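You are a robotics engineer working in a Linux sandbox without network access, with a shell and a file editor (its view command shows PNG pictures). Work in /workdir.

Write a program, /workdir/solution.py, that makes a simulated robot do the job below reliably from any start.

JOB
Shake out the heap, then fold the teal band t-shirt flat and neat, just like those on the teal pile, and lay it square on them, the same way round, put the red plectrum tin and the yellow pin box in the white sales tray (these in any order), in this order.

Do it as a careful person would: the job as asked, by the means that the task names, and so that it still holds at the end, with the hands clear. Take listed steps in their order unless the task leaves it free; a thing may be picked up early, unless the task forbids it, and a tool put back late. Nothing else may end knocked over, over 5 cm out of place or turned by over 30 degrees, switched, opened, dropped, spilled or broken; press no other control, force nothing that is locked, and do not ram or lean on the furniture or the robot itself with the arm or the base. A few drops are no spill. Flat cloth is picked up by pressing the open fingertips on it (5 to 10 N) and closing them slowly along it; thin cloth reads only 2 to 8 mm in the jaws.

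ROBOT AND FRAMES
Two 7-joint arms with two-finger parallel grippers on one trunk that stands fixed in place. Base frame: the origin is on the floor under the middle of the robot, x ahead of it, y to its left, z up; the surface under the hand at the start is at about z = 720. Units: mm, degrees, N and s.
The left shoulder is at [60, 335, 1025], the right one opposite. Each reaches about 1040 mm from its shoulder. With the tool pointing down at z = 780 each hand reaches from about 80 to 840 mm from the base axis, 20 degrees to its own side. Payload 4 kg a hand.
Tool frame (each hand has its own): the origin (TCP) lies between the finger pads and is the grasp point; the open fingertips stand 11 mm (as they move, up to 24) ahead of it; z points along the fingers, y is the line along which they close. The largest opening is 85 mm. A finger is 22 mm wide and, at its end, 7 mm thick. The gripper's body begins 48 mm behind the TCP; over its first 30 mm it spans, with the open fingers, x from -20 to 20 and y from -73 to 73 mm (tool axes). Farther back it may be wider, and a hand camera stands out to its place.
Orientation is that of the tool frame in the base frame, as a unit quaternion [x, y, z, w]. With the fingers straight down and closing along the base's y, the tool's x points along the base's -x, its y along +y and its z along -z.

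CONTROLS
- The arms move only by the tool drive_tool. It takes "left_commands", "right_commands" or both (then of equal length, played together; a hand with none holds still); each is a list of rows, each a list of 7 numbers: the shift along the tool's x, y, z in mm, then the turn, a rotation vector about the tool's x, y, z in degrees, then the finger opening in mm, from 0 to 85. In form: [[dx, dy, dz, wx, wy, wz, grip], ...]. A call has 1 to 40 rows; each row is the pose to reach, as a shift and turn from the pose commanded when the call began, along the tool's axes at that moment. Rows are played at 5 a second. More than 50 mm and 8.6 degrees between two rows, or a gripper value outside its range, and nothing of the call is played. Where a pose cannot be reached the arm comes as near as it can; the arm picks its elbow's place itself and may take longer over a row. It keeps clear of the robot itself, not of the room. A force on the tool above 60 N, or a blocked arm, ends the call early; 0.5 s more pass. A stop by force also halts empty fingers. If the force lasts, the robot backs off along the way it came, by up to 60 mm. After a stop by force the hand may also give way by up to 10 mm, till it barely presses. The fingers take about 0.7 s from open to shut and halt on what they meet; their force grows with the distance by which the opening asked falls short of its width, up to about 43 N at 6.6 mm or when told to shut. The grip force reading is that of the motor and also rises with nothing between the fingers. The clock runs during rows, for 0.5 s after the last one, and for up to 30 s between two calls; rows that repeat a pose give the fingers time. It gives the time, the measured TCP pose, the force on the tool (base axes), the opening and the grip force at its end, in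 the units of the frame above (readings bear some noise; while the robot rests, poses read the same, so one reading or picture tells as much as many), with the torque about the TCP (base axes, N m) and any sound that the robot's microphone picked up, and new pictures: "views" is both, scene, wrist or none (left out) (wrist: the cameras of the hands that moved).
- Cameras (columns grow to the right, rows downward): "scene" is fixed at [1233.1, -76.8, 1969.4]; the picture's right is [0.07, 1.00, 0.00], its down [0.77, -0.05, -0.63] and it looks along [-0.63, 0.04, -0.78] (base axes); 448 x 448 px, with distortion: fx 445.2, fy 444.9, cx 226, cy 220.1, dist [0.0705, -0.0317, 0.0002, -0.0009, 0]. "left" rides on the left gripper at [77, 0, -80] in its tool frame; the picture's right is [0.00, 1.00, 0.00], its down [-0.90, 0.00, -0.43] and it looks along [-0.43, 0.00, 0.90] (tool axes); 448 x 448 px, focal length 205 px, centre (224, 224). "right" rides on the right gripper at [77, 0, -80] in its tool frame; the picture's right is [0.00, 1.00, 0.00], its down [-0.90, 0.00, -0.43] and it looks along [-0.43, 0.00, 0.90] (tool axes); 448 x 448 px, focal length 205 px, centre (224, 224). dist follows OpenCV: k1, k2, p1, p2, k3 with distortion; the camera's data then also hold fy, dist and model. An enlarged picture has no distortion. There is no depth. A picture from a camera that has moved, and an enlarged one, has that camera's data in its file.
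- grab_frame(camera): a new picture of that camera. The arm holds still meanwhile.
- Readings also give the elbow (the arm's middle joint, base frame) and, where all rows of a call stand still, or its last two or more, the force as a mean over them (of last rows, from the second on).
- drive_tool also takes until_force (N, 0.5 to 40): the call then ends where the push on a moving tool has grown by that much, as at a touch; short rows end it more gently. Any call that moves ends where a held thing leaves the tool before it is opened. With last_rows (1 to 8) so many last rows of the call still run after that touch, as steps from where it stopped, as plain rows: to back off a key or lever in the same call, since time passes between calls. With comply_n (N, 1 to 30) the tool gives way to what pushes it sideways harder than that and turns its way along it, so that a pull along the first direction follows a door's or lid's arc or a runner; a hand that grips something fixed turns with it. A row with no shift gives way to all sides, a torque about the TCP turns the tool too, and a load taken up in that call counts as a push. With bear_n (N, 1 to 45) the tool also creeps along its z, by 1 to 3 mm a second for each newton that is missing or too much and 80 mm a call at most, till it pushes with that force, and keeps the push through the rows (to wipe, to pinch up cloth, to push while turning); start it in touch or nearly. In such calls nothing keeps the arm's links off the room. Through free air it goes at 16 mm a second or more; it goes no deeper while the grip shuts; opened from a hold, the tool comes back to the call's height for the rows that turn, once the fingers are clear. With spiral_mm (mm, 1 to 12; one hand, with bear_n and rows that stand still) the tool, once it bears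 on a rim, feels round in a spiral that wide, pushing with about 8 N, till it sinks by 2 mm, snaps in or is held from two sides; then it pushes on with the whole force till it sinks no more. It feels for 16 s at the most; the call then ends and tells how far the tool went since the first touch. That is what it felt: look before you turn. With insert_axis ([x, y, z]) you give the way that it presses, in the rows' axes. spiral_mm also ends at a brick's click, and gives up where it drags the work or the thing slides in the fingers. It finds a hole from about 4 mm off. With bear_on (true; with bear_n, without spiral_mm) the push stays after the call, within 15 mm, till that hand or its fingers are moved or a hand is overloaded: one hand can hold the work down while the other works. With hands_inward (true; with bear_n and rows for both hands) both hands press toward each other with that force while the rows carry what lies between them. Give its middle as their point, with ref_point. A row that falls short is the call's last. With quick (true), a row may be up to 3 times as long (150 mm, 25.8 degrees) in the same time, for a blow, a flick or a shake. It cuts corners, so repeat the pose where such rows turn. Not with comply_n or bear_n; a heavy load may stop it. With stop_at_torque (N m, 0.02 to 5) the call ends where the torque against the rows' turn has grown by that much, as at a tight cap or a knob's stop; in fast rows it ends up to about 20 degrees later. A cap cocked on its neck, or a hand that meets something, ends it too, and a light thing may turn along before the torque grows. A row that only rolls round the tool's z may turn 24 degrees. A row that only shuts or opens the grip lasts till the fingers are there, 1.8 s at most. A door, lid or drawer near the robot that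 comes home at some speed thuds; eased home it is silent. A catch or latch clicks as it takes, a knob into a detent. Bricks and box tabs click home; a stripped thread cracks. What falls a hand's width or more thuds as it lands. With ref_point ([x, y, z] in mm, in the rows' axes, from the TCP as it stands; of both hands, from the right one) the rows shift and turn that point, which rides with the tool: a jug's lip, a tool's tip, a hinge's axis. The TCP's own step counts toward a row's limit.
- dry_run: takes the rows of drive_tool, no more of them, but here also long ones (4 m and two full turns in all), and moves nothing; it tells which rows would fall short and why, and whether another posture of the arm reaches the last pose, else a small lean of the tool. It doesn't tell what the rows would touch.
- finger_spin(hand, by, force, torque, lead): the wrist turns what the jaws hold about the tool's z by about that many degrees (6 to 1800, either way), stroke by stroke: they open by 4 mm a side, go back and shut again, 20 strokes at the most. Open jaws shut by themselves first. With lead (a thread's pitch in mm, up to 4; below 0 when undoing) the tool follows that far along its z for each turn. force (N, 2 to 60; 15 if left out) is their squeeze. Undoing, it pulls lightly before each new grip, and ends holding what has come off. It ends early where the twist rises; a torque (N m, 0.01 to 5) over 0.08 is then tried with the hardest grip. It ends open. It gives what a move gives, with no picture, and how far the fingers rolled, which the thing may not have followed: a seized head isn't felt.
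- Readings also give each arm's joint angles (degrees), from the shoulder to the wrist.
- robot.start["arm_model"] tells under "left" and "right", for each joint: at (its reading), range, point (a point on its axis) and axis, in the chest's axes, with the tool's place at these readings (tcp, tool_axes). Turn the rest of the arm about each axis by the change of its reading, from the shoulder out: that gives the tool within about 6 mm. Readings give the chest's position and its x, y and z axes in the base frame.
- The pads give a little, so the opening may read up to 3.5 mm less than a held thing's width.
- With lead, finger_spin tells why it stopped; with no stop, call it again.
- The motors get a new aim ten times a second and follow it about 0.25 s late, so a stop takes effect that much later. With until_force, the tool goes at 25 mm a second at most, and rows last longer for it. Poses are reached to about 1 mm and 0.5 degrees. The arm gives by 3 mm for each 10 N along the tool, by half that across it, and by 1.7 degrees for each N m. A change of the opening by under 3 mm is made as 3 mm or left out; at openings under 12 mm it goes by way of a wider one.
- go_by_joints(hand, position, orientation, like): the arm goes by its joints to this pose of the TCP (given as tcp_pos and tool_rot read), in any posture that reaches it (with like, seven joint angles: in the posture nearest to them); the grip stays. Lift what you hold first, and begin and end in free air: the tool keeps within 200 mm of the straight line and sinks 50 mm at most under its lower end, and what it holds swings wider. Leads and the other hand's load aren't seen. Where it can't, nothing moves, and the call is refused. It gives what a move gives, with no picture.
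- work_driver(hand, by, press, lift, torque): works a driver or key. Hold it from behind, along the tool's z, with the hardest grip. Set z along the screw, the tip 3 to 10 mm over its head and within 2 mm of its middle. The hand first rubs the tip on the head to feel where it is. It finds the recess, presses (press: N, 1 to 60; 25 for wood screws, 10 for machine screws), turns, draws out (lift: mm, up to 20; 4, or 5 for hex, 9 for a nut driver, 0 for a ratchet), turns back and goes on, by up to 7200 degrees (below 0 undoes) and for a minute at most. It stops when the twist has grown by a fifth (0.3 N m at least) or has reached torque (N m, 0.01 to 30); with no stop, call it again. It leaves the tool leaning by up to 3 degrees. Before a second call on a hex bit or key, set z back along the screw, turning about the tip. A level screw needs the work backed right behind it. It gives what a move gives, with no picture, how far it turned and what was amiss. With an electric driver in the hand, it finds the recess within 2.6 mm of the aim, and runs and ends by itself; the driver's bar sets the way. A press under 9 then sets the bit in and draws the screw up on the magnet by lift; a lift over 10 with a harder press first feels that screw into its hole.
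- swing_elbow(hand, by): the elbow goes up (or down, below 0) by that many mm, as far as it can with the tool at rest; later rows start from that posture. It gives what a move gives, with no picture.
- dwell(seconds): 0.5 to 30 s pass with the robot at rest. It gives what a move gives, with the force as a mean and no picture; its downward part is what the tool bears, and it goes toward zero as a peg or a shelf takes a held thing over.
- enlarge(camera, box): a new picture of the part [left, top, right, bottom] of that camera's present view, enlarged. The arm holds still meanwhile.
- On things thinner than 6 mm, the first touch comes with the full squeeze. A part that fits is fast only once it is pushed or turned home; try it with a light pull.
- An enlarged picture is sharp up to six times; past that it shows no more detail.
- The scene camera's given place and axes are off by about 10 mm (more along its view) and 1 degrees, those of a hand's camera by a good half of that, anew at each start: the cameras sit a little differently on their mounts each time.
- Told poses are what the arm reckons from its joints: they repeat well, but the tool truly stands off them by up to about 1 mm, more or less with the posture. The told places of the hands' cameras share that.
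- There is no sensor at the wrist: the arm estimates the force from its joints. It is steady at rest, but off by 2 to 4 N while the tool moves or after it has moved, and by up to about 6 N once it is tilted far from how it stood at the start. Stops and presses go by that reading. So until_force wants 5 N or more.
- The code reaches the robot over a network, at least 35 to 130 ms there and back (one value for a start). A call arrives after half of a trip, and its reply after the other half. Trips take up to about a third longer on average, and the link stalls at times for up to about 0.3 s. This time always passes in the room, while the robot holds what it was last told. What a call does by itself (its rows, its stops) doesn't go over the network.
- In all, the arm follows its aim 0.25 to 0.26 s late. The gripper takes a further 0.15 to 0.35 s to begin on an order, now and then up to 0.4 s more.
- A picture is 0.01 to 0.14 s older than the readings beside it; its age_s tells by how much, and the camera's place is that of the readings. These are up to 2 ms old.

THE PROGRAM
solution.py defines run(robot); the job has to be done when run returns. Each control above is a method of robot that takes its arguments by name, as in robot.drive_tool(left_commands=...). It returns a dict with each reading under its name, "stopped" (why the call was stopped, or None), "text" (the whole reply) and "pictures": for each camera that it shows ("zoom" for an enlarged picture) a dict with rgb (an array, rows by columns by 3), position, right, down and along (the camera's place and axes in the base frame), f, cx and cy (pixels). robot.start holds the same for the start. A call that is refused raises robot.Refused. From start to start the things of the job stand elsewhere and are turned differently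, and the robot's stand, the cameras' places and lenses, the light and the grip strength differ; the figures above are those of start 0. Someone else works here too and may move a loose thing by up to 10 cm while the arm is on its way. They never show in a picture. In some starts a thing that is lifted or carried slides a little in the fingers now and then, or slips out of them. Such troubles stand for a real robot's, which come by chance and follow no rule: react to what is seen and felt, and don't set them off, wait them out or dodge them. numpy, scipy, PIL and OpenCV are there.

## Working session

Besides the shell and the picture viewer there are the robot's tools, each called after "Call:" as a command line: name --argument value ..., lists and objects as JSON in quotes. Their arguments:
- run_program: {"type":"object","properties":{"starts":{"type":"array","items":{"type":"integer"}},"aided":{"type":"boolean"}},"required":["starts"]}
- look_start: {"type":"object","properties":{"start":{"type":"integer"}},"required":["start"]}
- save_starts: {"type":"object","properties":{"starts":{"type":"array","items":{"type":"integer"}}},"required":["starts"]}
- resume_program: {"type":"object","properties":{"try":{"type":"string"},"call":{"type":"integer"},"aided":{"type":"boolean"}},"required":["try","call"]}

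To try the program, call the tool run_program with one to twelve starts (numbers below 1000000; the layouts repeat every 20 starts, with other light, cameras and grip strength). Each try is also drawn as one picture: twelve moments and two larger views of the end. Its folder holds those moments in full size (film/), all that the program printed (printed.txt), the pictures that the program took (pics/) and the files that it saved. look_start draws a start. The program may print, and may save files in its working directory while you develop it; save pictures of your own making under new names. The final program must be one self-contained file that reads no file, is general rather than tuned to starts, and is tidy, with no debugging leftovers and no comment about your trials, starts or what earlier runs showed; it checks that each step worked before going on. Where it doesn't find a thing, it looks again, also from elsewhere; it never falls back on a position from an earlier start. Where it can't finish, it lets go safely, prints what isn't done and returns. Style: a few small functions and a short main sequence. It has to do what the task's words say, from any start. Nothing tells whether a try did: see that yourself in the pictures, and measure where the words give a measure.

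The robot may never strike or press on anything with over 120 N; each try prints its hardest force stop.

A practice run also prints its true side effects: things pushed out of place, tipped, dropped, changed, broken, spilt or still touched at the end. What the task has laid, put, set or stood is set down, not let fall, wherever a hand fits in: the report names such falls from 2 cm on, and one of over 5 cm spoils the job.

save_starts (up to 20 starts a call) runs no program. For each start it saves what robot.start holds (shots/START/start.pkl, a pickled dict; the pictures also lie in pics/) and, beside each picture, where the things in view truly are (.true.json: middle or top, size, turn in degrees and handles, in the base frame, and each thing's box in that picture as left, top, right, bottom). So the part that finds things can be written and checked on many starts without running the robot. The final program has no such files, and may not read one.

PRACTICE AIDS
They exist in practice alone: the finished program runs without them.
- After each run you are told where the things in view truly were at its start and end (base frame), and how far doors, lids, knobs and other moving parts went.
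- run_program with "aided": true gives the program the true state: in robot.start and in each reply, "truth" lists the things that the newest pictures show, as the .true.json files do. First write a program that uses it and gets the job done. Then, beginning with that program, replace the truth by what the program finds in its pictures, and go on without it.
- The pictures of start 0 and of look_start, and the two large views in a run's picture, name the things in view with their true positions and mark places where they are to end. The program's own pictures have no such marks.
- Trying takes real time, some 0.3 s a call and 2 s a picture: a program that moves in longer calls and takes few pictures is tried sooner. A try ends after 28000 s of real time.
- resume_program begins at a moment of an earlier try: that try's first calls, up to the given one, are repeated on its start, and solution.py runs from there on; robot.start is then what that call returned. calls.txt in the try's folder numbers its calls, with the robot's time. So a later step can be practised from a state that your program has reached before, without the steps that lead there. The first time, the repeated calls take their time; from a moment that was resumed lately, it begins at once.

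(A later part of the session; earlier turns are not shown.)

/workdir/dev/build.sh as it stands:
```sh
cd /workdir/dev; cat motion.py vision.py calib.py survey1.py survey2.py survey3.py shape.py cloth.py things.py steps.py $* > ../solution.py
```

View /workdir/v/a.png

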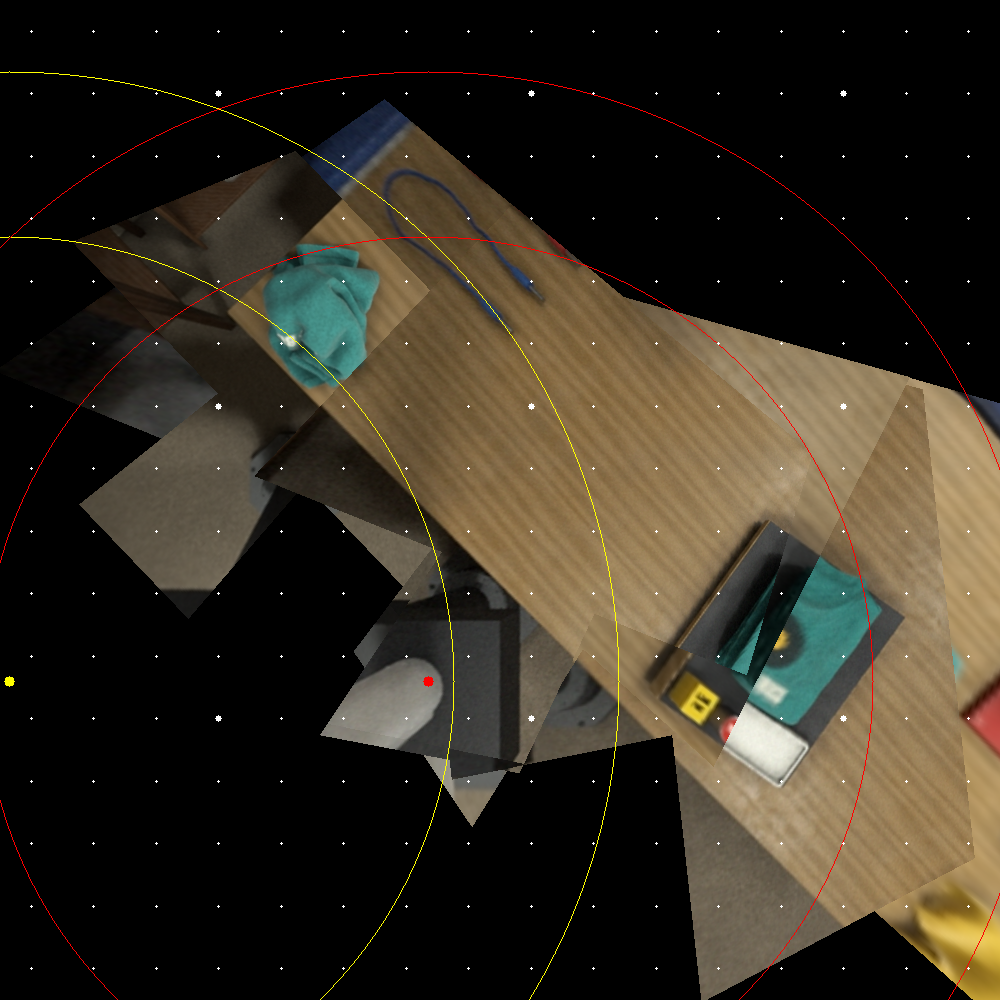

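```bash
cd /workdir; sh dev/build.sh; wc solution.py; ls dev; ls runs | tail -20
```

```text
 1369  8479 68744 solution.py
_p.py
_state.py
build.sh
calib.py
cloth.py
dbg.py
dry.py
dry2.py
e1.py
e2.py
e3.py
e4.py
e5.py
e6.py
e7.py
e8.py
e9.py
ed.py
fake.py
film.py
force.py
lefts.sh
lg.py
lib0.py
maps.py
mont.py
motion.py
off.py
old
ortho.py
pm.py
pp.py
shape.py
show.py
state.py
steps.py
survey1.py
survey2.py
survey3.py
t1.py
t10.py
t11.py
t12.py
t13.py
t14.py
t15.py
t2.py
t3.py
t4.py
t5.py
t6.py
t7.py
t8.py
t9.py
things.py
tw.py
vis.py
vision.py
040_start25
040_start27
040_start28
040_start31
040_start34
040_start35
040_start37
040_start38
041_start37
042_start37
042_start57
042_start77
042_start97
043_start20
043_start24
043_start25
043_start28
043_start35
043_start37
044_start16
```

```bash
cd /workdir; sed -n 1,620p solution.py
```

```text
from contextlib import suppress
from itertools import combinations, product

import cv2
import numpy as np
from scipy import ndimage, optimize
from scipy.spatial.transform import Rotation

HANDS = ("left", "right")
SIDE = {"left": 1, "right": -1}
OTHER = {"left": "right", "right": "left"}
UPPER_ARM, FOREARM, HAND_LENGTH = 421.0, 314.0, 334.0
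TIPS = np.array([0.0, 0.0, 24.0])
LONGEST_REACH = 712.0
TABLE_GUESS = 720.0
EASY_POSTURE = [0, 20, 0, 80, 0, 80, 0]


class Trouble(Exception):
    """A step did not work."""


def unit(v):
    v = np.asarray(v, float)
    return v / max(np.linalg.norm(v), 1e-9)


def heading(degrees):
    return np.array([np.cos(np.radians(degrees)), np.sin(np.radians(degrees))])


def bearing(v):
    return float(np.degrees(np.arctan2(v[1], v[0])))


def wrap(degrees):
    return (degrees + 180.0) % 360.0 - 180.0


def leftward(v):
    return np.array([-v[1], v[0]])


def at(xy, z):
    return np.array([xy[0], xy[1], z], float)


def tool_rotation(yaw, lean):
    """Fingers down, turned by yaw, then leaning so that they point toward lean (degrees, as a level vector)."""
    return (Rotation.from_rotvec([lean[1], -lean[0], 0], degrees=True)
            * Rotation.from_euler("yz", [180, yaw], degrees=True))


def finger_axis(leans):
    angles = np.linalg.norm(leans, axis=-1, keepdims=True)
    return np.concatenate([np.radians(leans) * np.sinc(angles / 180), -np.cos(np.radians(angles))], axis=-1)


class Pose:
    """The place of the shut fingertips, yaw, lean and opening. What is None is kept; the lean is then chosen by reach."""

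    def __init__(self, place=None, yaw=None, lean=None, grip=None, step=110.0):
        self.place, self.yaw, self.lean, self.grip, self.step = place, yaw, lean, grip, step


class Arms:
    """Moves both hands through poses given in the base frame."""

    def __init__(self, robot):
        self.robot, self.reading = robot, dict(robot.start)
        model, pictures = robot.start["arm_model"], robot.start["pictures"]
        self.lens = {h: dict(focal=pictures[h]["f"], middle=np.array([pictures[h]["cx"], pictures[h]["cy"]]),
                             size=len(pictures[h]["rgb"])) for h in HANDS}
        chest, axes = np.array(self.reading["chest position"]), np.array(self.reading["chest axes"])
        self.shoulder = {h: chest + np.array(model[h]["point"][1]) @ axes for h in HANDS}
        self.grip = {h: 85.0 if self.opening(h) > 15 else 0.0 for h in HANDS}

    def opening(self, hand):
        return self.reading[hand + "_opening"]

    def rotation(self, hand):
        return Rotation.from_quat(self.reading[hand + "_tool_rot"])

    def place(self, hand):
        return self.reading[hand + "_tcp_pos"] + self.rotation(hand).apply(TIPS)

    def outward(self, hand, place):
        return unit(np.asarray(place)[:2] - self.shoulder[hand][:2])

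    def pose(self, hand):
        rotation = self.rotation(hand)
        z = rotation.apply([0, 0, 1])
        lean = unit(z[:2]) * np.degrees(np.arccos(np.clip(-z[2], -1, 1)))
        yaw = bearing((rotation.inv() * tool_rotation(0, lean)).apply([1, 0, 0]))
        middle = bearing(self.outward(hand, self.place(hand))) + SIDE[hand] * (180 - self.reading[hand + "_joint angles"][6])
        return Pose(self.place(hand), middle + wrap(yaw - middle), lean, self.grip[hand])

    def easy_yaw(self, hand, place, closing=None):
        """The yaw that has the camera on the far side and, if given, the fingers closing along that level line."""
        middle = bearing(self.outward(hand, place)) + SIDE[hand] * 180
        return middle if closing is None else middle + (bearing(closing) - 90 - middle + 90) % 180 - 90

    def strain(self, hand, place, leans):
        """How near the arm comes to being folded up or upright, where it winds itself up; not a number if out of reach."""
        axes = finger_axis(leans)
        arm = place - HAND_LENGTH * axes - self.shoulder[hand]
        span = np.linalg.norm(arm, axis=-1)
        at_wrist, at_shoulder = (np.arccos(np.clip((span ** 2 + a ** 2 - b ** 2) / (2 * span * a), -1, 1))
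                                 for a, b in ((FOREARM, UPPER_ARM), (UPPER_ARM, FOREARM)))
        bend = np.degrees(np.arccos(np.clip((arm * axes).sum(axis=-1) / span, -1, 1)) - 0.5 * at_wrist)
        rise = np.degrees(np.arcsin(arm[..., 2] / span) + at_shoulder)
        return np.where((280 < span) & (span < LONGEST_REACH) & (bend < 106), np.maximum(0, np.maximum(rise - 75, (340 - span) / 4)), np.nan)

    def least_lean(self, hand, place, way=None, lean=(0, 0), most=100, care=0.0):
        """The lean, with as little added along way as brings place into reach and, with care, eases the arm; else None."""
        extras = np.arange(-min(most, 30), most + 1)
        leans = lean + np.outer(extras, self.outward(hand, place) if way is None else way)
        costs = np.abs(extras) + care * self.strain(hand, place, leans)
        return None if np.isnan(costs).all() else leans[np.nanargmin(costs)]

    def complete(self, hand, goal, before):
        place = before.place if goal.place is None else np.asarray(goal.place, float)
        lean = before.lean if goal.lean is None and goal.place is None else goal.lean
        wishes = [] if lean is None else [dict(lean=share * np.asarray(lean), most=45) for share in (1, 0.5)]
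        leans = (self.least_lean(hand, place, **wish) for wish in [*wishes, dict(care=3)])
        lean = next((found for found in leans if found is not None), None)
        if lean is None:
            raise Trouble(f"the {hand} hand does not reach {place.round()}")
        return Pose(place, before.yaw if goal.yaw is None else goal.yaw, lean,
                    before.grip if goal.grip is None else goal.grip, goal.step)

    def between(self, hand, a, b, share):
        place, lean = a.place + share * (b.place - a.place), a.lean + share * (b.lean - a.lean)
        eased = self.least_lean(hand, place, lean=lean)
        return Pose(place, a.yaw + share * (b.yaw - a.yaw), lean if eased is None else eased, b.grip)

    def paths(self, goals, turn=20.0):
        """Each hand's way through its list of poses, row by row, both in step."""
        now = {h: self.pose(h) for h in goals}
        paths = {h: [] for h in goals}
        for k in range(max(map(len, goals.values()))):
            aim = {h: self.complete(h, g[k] if k < len(g) else Pose(), now[h]) for h, g in goals.items()}
            count = int(np.ceil(max(max(np.linalg.norm(aim[h].place - now[h].place) / aim[h].step, 1,
                                        np.hypot(aim[h].yaw - now[h].yaw, np.linalg.norm(aim[h].lean - now[h].lean)) / turn)
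                                    for h in goals)))
            for h in goals:
                paths[h] += [self.between(h, now[h], aim[h], (i + 1) / count) for i in range(count)]
            now = aim
        return paths

    def rows(self, hand, path):
        back, origin = self.rotation(hand).inv(), self.reading[hand + "_tcp_pos"]
        return [[*back.apply(p.place - TIPS[2] * finger_axis(p.lean) - origin).tolist(),
                 *(back * tool_rotation(p.yaw, p.lean)).as_rotvec(degrees=True).tolist(), float(p.grip)] for p in path]

    def move(self, goals):
        paths = self.paths(goals)
        self.play(paths, quick=True)
        self.arrive({h: path[-1] for h, path in paths.items()})

    def arrive(self, ends):
        """Where hands are off their end poses, lets them come to rest and then makes up for the remainder."""
        def gap():
            return max(np.linalg.norm(self.place(h) - end.place) for h, end in ends.items())

        if gap() > 8:
            self.play({h: [self.pose(h)] for h in ends}, quick=True)
        if 8 < gap() < 60:
            self.play({h: [end] for h, end in ends.items()}, quick=True)
        if gap() > 15:
            raise Trouble(f"a hand stopped {gap():.0f} mm short")

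    def play(self, paths, **options):
        for first in range(0, max(map(len, paths.values())), 40):
            parts = {h: path[first:first + 40] for h, path in paths.items()}
            self.grip.update({h: part[-1].grip for h, part in parts.items()})
            reply = self.call("drive_tool", views="none", **{h + "_commands": self.rows(h, part) for h, part in parts.items()}, **options)
            if reply["stopped"] and "until_force" not in options:
                raise Trouble(reply["stopped"])
        return reply

    def call(self, control, **arguments):
        try:
            reply = getattr(self.robot, control)(**arguments)
        except self.robot.Refused as refusal:
            raise Trouble(f"the robot refused: {refusal}") from refusal
        self.reading.update(reply)
        return reply

    def twisted(self, hand):
        joints = self.reading[hand + "_joint angles"]
        return max(abs(joints[k]) for k in (0, 2, 4)) > 105 or min(joints[1], joints[5]) < -25

    def untwist(self, hand, pose):
        """Goes to the pose by the joints, into an easy posture."""
        rotation = tool_rotation(pose.yaw, self.least_lean(hand, pose.place))
        self.call("go_by_joints", hand=hand, position=(pose.place - rotation.apply(TIPS)).tolist(),
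                  orientation=rotation.as_quat().tolist(), like=EASY_POSTURE)


# ---------------------------------------------------------------- pictures

CAMERA_IN_TOOL = np.array([77.0, 0.0, -80.0]) - TIPS
CAMERA_AXES_IN_TOOL = np.array([[0, 1, 0], [-0.9026, 0, -0.4305], [-0.4305, 0, 0.9026]])
CELL = 2.0


class View:
    """A picture with its camera. The mount's error (shift in mm, turn in degrees, tool axes) is taken out."""

    def __init__(self, picture, hand=None, tool=None, mount=np.zeros(6)):
        self.picture, self.rgb, self.hand, self.tool = picture, picture["rgb"], hand, tool
        self.focal, self.middle = picture["f"], np.array([picture["cx"], picture["cy"]]) - 0.5
        self.correct(mount)

    def correct(self, mount):
        self.origin = np.array(self.picture["position"], float)
        self.axes = np.array([self.picture[k] for k in ("right", "down", "along")], float)
        if self.tool is not None:
            self.origin = self.origin + self.tool.apply(mount[:3])
            self.axes = Rotation.from_rotvec(self.tool.apply(mount[3:]), degrees=True).apply(self.axes)

    def pixels(self, points):
        seen = (points - self.origin) @ self.axes.T
        return self.middle + self.focal * seen[..., :2] / np.maximum(seen[..., 2:], 1e-3)

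    def rays(self, pixels):
        flat = (np.asarray(pixels, float) - self.middle) / self.focal
        return np.concatenate([flat, np.ones_like(flat[..., :1])], axis=-1) @ self.axes

    def on_level(self, pixels, z):
        rays = self.rays(pixels)
        return self.origin[:2] + rays[..., :2] * (z - self.origin[2]) / rays[..., 2:]

    def from_above(self, grid, z):
        """The picture laid on the grid at height z, and where it is neither cut off nor hidden by the fingers."""
        points = np.dstack([grid.points, np.full(grid.points.shape[:2], z)]).astype(np.float32)
        pixels = self.pixels(points).astype(np.float32)
        shown = ((pixels > 0) & (pixels < np.array(self.rgb.shape[1::-1]) - 1)).all(axis=-1)
        if self.tool is not None:
            right, down, along = np.moveaxis((points - self.origin) @ self.tool.apply(CAMERA_AXES_IN_TOOL).T, -1, 0)
            shown &= (down < 0.1 * along) | ((np.abs(right) < 0.25 * along) & (down < 0.6 * along))
        return cv2.remap(self.rgb, pixels, None, cv2.INTER_LINEAR), shown


class Grid:
    """A square of level cells; rows run along ahead, columns to its left."""

    def __init__(self, middle, half, ahead=(1.0, 0.0), cell=CELL):
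        self.cell, self.axes = cell, np.array([ahead, leftward(ahead)], float)
        self.corner = np.asarray(middle, float)[:2] - half * self.axes.sum(axis=0)
        self.points = self.place(np.moveaxis(np.indices((int(2 * half / cell),) * 2), 0, -1))

    def place(self, cells):
        return self.corner + np.asarray(cells) * self.cell @ self.axes

    def cells(self, places):
        return (np.asarray(places) - self.corner) @ self.axes.T / self.cell


def channels(rgb):
    return np.moveaxis(cv2.GaussianBlur(rgb, (3, 3), 0.7).astype(np.float32), -1, 0)


def is_teal(rgb):
    r, g, b = channels(rgb)
    return (g - r > 0.1 * (g + r) + 3) & (b < 1.3 * g) & (b > 0.6 * g)


def is_wood(rgb):
    r, g, b = channels(rgb)
    return (r - b > 0.12 * (r + b)) & (r > 0.95 * g) & (g > 0.52 * r) & (b > 0.22 * r) & (r > 45)


def disc(radius):
    return cv2.getStructuringElement(cv2.MORPH_ELLIPSE, (2 * int(radius) + 1,) * 2)


def morph(mask, how, radius):
    return cv2.morphologyEx(mask.astype(np.uint8), how, disc(radius)) > 0


def blobs(mask, least):
    """The connected parts with at least so many cells, holes filled, the largest first."""
    count, labels, stats, _ = cv2.connectedComponentsWithStats(mask.astype(np.uint8))
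    order = [i for i in np.argsort(-stats[:, cv2.CC_STAT_AREA]) if i and stats[i, cv2.CC_STAT_AREA] >= least]
    return [ndimage.binary_fill_holes(labels == i) for i in order]


class Eyes:
    """Aims the hand cameras and takes their pictures."""

    def __init__(self, arms):
        self.arms, self.mount = arms, {h: np.zeros(6) for h in HANDS}

    def view(self, hand, picture):
        return View(picture, hand, self.arms.rotation(hand), self.mount[hand])

    def whole(self, hand):
        return self.view(hand, self.arms.call("grab_frame", camera=hand)["pictures"][hand])

    def close_up(self, hand, target, radius):
        tool = self.arms.rotation(hand)
        rim = np.array([target + at(radius * heading(a), 0) for a in range(0, 360, 30)])
        seen = tool.inv().apply(rim - self.arms.place(hand)) - CAMERA_IN_TOOL
        seen = seen @ CAMERA_AXES_IN_TOOL.T
        lens = self.arms.lens[hand]
        pixels = lens["middle"] + lens["focal"] * seen[:, :2] / np.maximum(seen[:, 2:], 1)
        side = int(np.clip(np.ptp(pixels, axis=0).max(), lens["size"] / 6, lens["size"]))
        corner = np.clip((pixels.min(axis=0) + pixels.max(axis=0) - side) / 2, 0, lens["size"] - side).astype(int)
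        reply = self.arms.call("enlarge", camera=hand, box=[*corner.tolist(), *(corner + side).tolist()])
        return self.view(hand, reply["pictures"]["zoom"])

    def aim(self, hand, target, offset, yaw):
        """The pose with the camera at target + offset, or as near as the arm gets, looking at target."""
        camera = target + np.asarray(offset, float)
        inward, best, least = -at(self.arms.outward(hand, camera), 0), None, np.inf
        for back, up in sorted(product(range(-160, 500, 20), range(-100, 201, 20)), key=lambda s: np.hypot(*s)):
            if np.hypot(back, up) > least:
                break
            spot = camera + back * inward + [0, 0, up]
            sight = unit(target - spot)
            lean = unit(sight[:2]) * np.degrees(np.arccos(-sight[2])) - 7 * heading(yaw)
            place = spot - tool_rotation(yaw, lean).apply(CAMERA_IN_TOOL)
< truncated lines 325-341 >
...is None:
        return np.zeros((3, 0, 2))
    there, found, _ = cv2.calcOpticalFlowPyrLK(*maps, marks, None, winSize=(21, 21))
    back = cv2.calcOpticalFlowPyrLK(*maps[::-1], there, None, winSize=(21, 21))[0]
    marks, there, back = (cells[:, 0, ::-1] for cells in (marks, there, back))
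    index = tuple(marks.astype(int).T)
    across = wood[index][:, None] * cv2.cornerEigenValsAndVecs(maps[0], 21, 5)[index][:, [3, 2]]
    good = (found[:, 0] > 0) & (np.linalg.norm(back - marks, axis=1) < 0.3)
    good &= np.abs(((there - marks) * across).sum(axis=1)) * grid.cell < 26
    places = [np.insert(grid.place(cells[good]), 2, z, axis=1) for cells in (marks, there)]
    return first.pixels(places[0]), second.pixels(places[1]), across[good] @ grid.axes


def mount_errors(pairs, table):
    """The errors of both camera mounts that make the rays to shared marks meet, those on wood at the table."""
    def misfit(errors, slack):
        mounts, gaps = dict(zip(HANDS, errors.reshape(2, 6))), [errors / likely]
        for first, second, here, there, across in pairs:
            for view in (first, second):
                view.correct(mounts[view.hand])
            apart = ((first.on_level(here, table) - second.on_level(there, table)) * across).sum(axis=1)
            normal = np.cross(first.rays(here), second.rays(there))
            skew = normal @ (second.origin - first.origin) / np.linalg.norm(normal, axis=1)
            gaps.append(np.arctan(np.where(across.any(axis=1), apart, skew) / slack))
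        return np.concatenate(gaps)

    errors, likely = np.zeros(12), np.tile([5, 5, 5, 0.5, 0.5, 0.5], 2)
    for slack in (10, 4, 2):
        errors = optimize.least_squares(misfit, errors, args=(slack,), max_nfev=12).x
    return dict(zip(HANDS, errors.reshape(2, 6)))


def teal_things(views, table):
    """Rough places of the heap (teal with bare table round it) and the pile (teal with a board round it)."""
    grid, found = Grid((300, 0), 1200, cell=6), []
    for view in views:
        rgb, shown = view.from_above(grid, table + 55)
        wood = is_wood(rgb)
        for blob in blobs(morph(is_teal(rgb) & shown, cv2.MORPH_CLOSE, 1), 9000 / 36):
            ring = morph(blob, cv2.MORPH_DILATE, 6) & ~morph(blob, cv2.MORPH_DILATE, 1) & shown
            around = morph(blob, cv2.MORPH_DILATE, 25) & ~blob & shown
            if wood[around].mean() > 0.3:
                found.append((wood[ring].mean(), grid.points[blob].mean(axis=0)))
    bare, heap = max(found, key=lambda f: f[0], default=(0, None))
    piles = [place for share, place in found if share < 0.6 and np.linalg.norm(place - heap) > 300]
    return (heap, np.median(piles, axis=0)) if bare > 0.6 and piles else None


def near_edge(views, heap, pile, table):
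    """The direction into the table and the point of its near edge before the gap between heap and pile."""
    middle = (heap + pile) / 2
    grid = Grid(middle, 360, leftward(unit(pile - heap)) * np.sign(leftward(pile - heap) @ middle), 3)
    step, count = 0, 0
    for view in views:
        rgb, shown = view.from_above(grid, table)
        r, g, b = np.log(channels(rgb) + 6)
        shown = morph(shown & ~is_teal(rgb), cv2.MORPH_ERODE, 3)
        step, count = step + shown * np.clip(np.gradient(2 * r - b, axis=0), -0.1, 0.1), count + shown
    offsets, lines = grid.points - middle, []
    for turn in np.arange(-25, 25, 0.5):
        ahead = heading(bearing(grid.axes[0]) + turn)
        gap = np.abs(offsets @ leftward(ahead)) < 250
        rows = np.clip(offsets[gap] @ ahead / -3, 0, 120).astype(int)
        rise = np.bincount(rows, step[gap], 121) / (np.bincount(rows, count[gap], 121) + 60)
        lines += [(rise[row], -3 * (row + 0.5), ahead) for row in range(1, 120)]
    strongest = max(line[0] for line in lines)
    first = max(depth for rise, depth, _ in lines if rise > 0.6 * strongest)
    _, depth, ahead = max((line for line in lines if line[1] > first - 20), key=lambda line: line[0])
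    return ahead, middle + depth * ahead


def things_on_table(views, grid, table, bare):
    """The cells that more of the views than not show in another colour than the bare place has."""
    votes = 0
    for view in views:
        rgb, shown = view.from_above(grid, table)
        r, g, b = np.log(channels(rgb) + 4)
        sample = shown & (np.linalg.norm(grid.points - bare, axis=-1) < 120)
        if sample.any():
            warm, green = r - b, g - 0.62 * r - 0.38 * b
            glare = (g > np.median(g[sample]) + 0.1) & (warm > 0.05)
            odd = (warm < 0.5 * np.median(warm[sample])) & ~glare | (np.abs(green - np.median(green[sample])) > 0.13)
            votes = votes + shown * np.where(odd, 1.01, -1)
    return votes > 0


class Bench:
    """The table top. Places on it are told by their depth from the near edge and their distance left of the origin."""

    def __init__(self, z, ahead, origin, views):
        self.z, self.ahead, self.left, self.origin = z, ahead, leftward(ahead), origin
        self.grid = Grid(origin + 400 * ahead, 700, ahead, 4)
        self.things = things_on_table(views, self.grid, z, origin + 150 * ahead) & (self.depth(self.grid.points) > 20)
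        self.things = morph(self.things, cv2.MORPH_OPEN, 1)
        self.board = self.things

    def sort_things(self, heap, pile):
        """Forgets the heap and notes which of the other things is the board."""
        count, labels = cv2.connectedComponents(self.things.astype(np.uint8))
        near = [np.isin(labels, labels[self.things & (np.linalg.norm(self.grid.points - p, axis=-1) < 60)]) for p in (heap, pile)]
        self.things, self.board = self.things & ~near[0], ndimage.binary_fill_holes(near[1])
        taken = morph(self.things, cv2.MORPH_CLOSE, 10) | self.board
        self.gaps = (ndimage.distance_transform_edt(~taken) - ndimage.distance_transform_edt(taken)) * self.grid.cell

    def lookup(self, layer, places):
        return ndimage.map_coordinates(layer.astype(float), np.moveaxis(self.grid.cells(places), -1, 0), order=1, mode="nearest")

    def clearance(self, places):
        return self.lookup(self.gaps, np.reshape(places, (-1, 2))).min()

    def depth(self, places):
        return (np.asarray(places)[..., :2] - self.origin) @ self.ahead

    def spot(self, depth, side):
        return self.origin + depth * self.ahead + side * self.left

    def above(self, place, height):
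        return at(place, self.z + height)


def feel_top(arms, hand, place, guess):
    """The height of the top at that place, by a light touch."""
    arms.move({hand: [Pose(at(place, guess + 100), grip=0), Pose(at(place, guess + 30))], OTHER[hand]: [rest_pose(arms, OTHER[hand], at(place, guess))]})
    start = arms.pose(hand)
    path = [Pose(start.place - [0, 0, 5 * k], start.yaw, start.lean, 0) for k in range(1, 17)]
    if not arms.play({hand: path}, until_force=7)["stopped"]:
        raise Trouble("no top was felt")
    return arms.place(hand)[2] - tip_drop(start.lean)


def tip_drop(lean):
    """How far the edge of a leaning fingertip is below its middle."""
    return 11 * np.sin(np.radians(np.hypot(*lean)))


def rest_pose(arms, hand, busy):
    """High up on the hand's own side, well away from a place on the table where the other hand works."""
    side = SIDE[hand] * max(SIDE[hand] * arms.shoulder[hand][1] + 120, SIDE[hand] * busy[1] + 500)
    place = np.array([arms.shoulder[hand][0] + 450, side, busy[2] + 380])
    return Pose(place, arms.easy_yaw(hand, place), None, 85)


def look_down(eyes, target, left, radius, hands=HANDS):
    """Close-ups of target by the hands, from either side above it."""
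    arms = eyes.arms
    offset = {h: at(SIDE[h] * 170 * left * (len(hands) - 1), 200 + 0.9 * radius) for h in hands}
    arms.move({h: [Pose(at(arms.place(h), max(arms.place(h)[2], target[2] + 110))),
                   eyes.aim(h, target, offset[h], arms.easy_yaw(h, target + offset[h], left))] for h in hands})
    return [eyes.close_up(h, target, radius) for h in hands]


def search(eyes, pictures):
    """Rough places of heap and pile, from the first pictures or else from looks over the table, part by part."""
    views = [eyes.view(h, pictures[h]) for h in HANDS] + [View(pictures["scene"])]
    for way in (0, -30, 30, -60, 60):
        if found := teal_things(views, TABLE_GUESS):
            return found
        with suppress(Trouble):
            look_down(eyes, at(650 * heading(way), TABLE_GUESS), heading(way + 90), 400)
            views += [eyes.whole(h) for h in HANDS]
    raise Trouble("the heap and the pile were not found")


def survey(arms, eyes, pictures):
    """Finds heap and pile, takes the cameras' errors out and maps the table between the two."""
    heap, pile = search(eyes, pictures)
    middle, left = (heap + pile) / 2, unit(heap - pile) * np.sign(leftward(pile) @ heap)
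    ahead = -leftward(left)
    targets = dict(zip(HANDS, sorted((heap, pile), key=lambda p: -p @ left)))
    near = {h: [] for h in HANDS}
    for turn, depth, inward in ((-90, -100, 0), (90, 50, 0), (0, 0, 110)):
        arms.move({h: [eyes.aim(h, at(p, TABLE_GUESS), at(depth * ahead - SIDE[h] * inward * left, 440),
                                arms.easy_yaw(h, p) + SIDE[h] * turn)] for h, p in targets.items()})
        for h, p in targets.items():
            near[h].append(eyes.close_up(h, at(p, TABLE_GUESS + 30), 240))
    wide = look_down(eyes, at(middle + 40 * ahead, TABLE_GUESS), left, 360) + [eyes.whole(h) for h in HANDS]
    hand = min(HANDS, key=lambda h: abs(np.linalg.norm(middle - arms.shoulder[h][:2]) - 500))
    table = feel_top(arms, hand, middle, TABLE_GUESS)
    pairs = [(a, b, targets[h]) for h in HANDS for a, b in combinations(near[h], 2)] + [(*wide[:2], middle)]
    eyes.mount = mount_errors([(a, b, *shared_marks(a, b, Grid(p, 350), table)) for a, b, p in pairs], table)
    for view in wide:
        view.correct(eyes.mount[view.hand])
    bench = Bench(table, *near_edge(wide[2:], heap, pile, table), wide)
    bench.sort_things(heap, pile)
    return bench, heap, pile


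# ---------------------------------------------------------------- the shirt's outline

HEM, HALF_WIDTH, COLLAR_TO_PRINT = 420.0, 156.0, 124.0
HALF_SHIRT = np.array([(-1, 0), (-8, 30), (-15, 44), (-1, 60), (31, 128), (85, 250), (171, 198), (161, HALF_WIDTH),
                       (HEM, HALF_WIDTH), (HEM, 0)])
SHIRT = np.vstack([HALF_SHIRT, HALF_SHIRT[-2:0:-1] * [1, -1]])


class Frame:
    """A level frame: places are told by their distance along its axis and to the left of that."""

    def __init__(self, origin, axis):
        self.origin, self.axis, self.left = np.asarray(origin, float), unit(axis), leftward(unit(axis))

    def spot(self, along, side):
        return self.origin + np.multiply.outer(along, self.axis) + np.multiply.outer(side, self.left)

    def local(self, places):
        return (np.asarray(places)[..., :2] - self.origin) @ np.array([self.axis, self.left]).T


class Outline:
    """The shirt as seen from above."""

    def __init__(self, views, bench, middle, height=3):
        self.grid = Grid(middle, 480, bench.ahead)
        allowed = (bench.depth(self.grid.points) > 0) & (bench.lookup(bench.board, self.grid.points) < 0.5)
        cloth, bare, printed = False, False, []
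        for view in views:
            rgb, shown = view.from_above(self.grid, bench.z + height)
            teal = is_teal(rgb) & shown & allowed
            filled = ndimage.binary_fill_holes(morph(teal, cv2.MORPH_CLOSE, 2))
            cloth, bare = cloth | filled, bare | (shown & ~filled)
            light = rgb[..., 0] > 0.9 * np.maximum(rgb[..., 1], rgb[teal, 1].sum() / max(teal.sum(), 1))
            printed.append(self.grid.points[morph(filled & light, cv2.MORPH_OPEN, 1)])
        parts = blobs(morph(cloth & ~bare, cv2.MORPH_OPEN, 1), 5000 / CELL ** 2)
        if not parts:
            raise Trouble("the shirt is not in sight")
        self.mask = min(parts, key=lambda part: np.linalg.norm(self.grid.points[part].mean(axis=0) - middle))
        self.points, self.print = self.grid.points[self.mask], np.vstack(printed)
        self.print_shows = max(map(len, printed)) * CELL ** 2 > 1200
        self.free = self.points[bench.lookup(bench.gaps, self.points) > 15]
        self.inside = CELL * (ndimage.distance_transform_edt(self.mask) - ndimage.distance_transform_edt(~self.mask))

    def depth_in(self, places):
        return ndimage.map_coordinates(self.inside, np.moveaxis(self.grid.cells(places), -1, 0), order=1, mode="nearest")

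    def share_of_flat(self):
        return len(self.points) * CELL ** 2 / cv2.contourArea(SHIRT.astype(np.float32))

    def tip(self, score):
        """The point of the cloth, clear of other things, that scores highest, and the direction from there into the cloth."""
        corner = self.free[np.argmax(score(self.free))]
        return corner, unit(self.points[np.linalg.norm(self.points - corner, axis=1) < 50].mean(axis=0) - corner)

    def hem(self, ahead):
        """How nearly the end from which the cloth runs ahead has the shape of the hem, and the frame at its middle."""
        fits = []
        for turn in range(-20, 21):
            frame = Frame(np.zeros(2), heading(bearing(ahead) + turn))
            along, side = frame.local(self.points[::3]).T
            end = np.percentile(along, 0.5)
            band = side[along < end + 140]
            low, high = np.percentile(band, [1, 99])
            filled = 3 * len(band) * CELL ** 2 / (140 * max(high - low + 6, 2 * HALF_WIDTH - 20))
            fits.append((filled * min(1, (2 * HALF_WIDTH + 20) / (high - low)), Frame(frame.spot(end, (low + high) / 2), frame.axis)))
        return max(fits, key=lambda fit: fit[0])

    def shirt_frame(self, hem):
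        """The frame at the neck, pointing to the hem, in which the flat shirt fits this outline best."""
        rim = np.vstack([np.linspace(a, b, int(np.linalg.norm(b - a) / 8) + 1, endpoint=False)
                         for a, b in zip(SHIRT, np.roll(SHIRT, -1, axis=0))])
        rim = rim[(np.abs(rim[:, 1]) < 170) & (rim[:, 0] < HEM - 30)]

        def placed(p):
            return Frame(p[:2], heading(p[2]))

        fit = np.array([*hem.spot(HEM + 10, 0), bearing(-hem.axis)])
        for slack in (30, 10, 4):
            fit = optimize.least_squares(lambda p: np.arctan(self.depth_in(placed(p).spot(*rim.T)) / slack), fit,
                                         x_scale=[1, 1, 0.3], max_nfev=25).x
        return placed(fit)

    def edge(self, start, way):
        """The last place on the cloth, going from start along way."""
        places = start + np.outer(np.arange(0, 450.0), way)
        return places[np.argmax(self.depth_in(places) < 0)]

    def reach(self, frame, side, first, last):
        """How far the cloth extends to one side of the frame's axis, between those distances along it."""
        a, b = frame.local(self.points).T
        return (side * b[(first < a) & (a < last)]).max(initial=0)
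```

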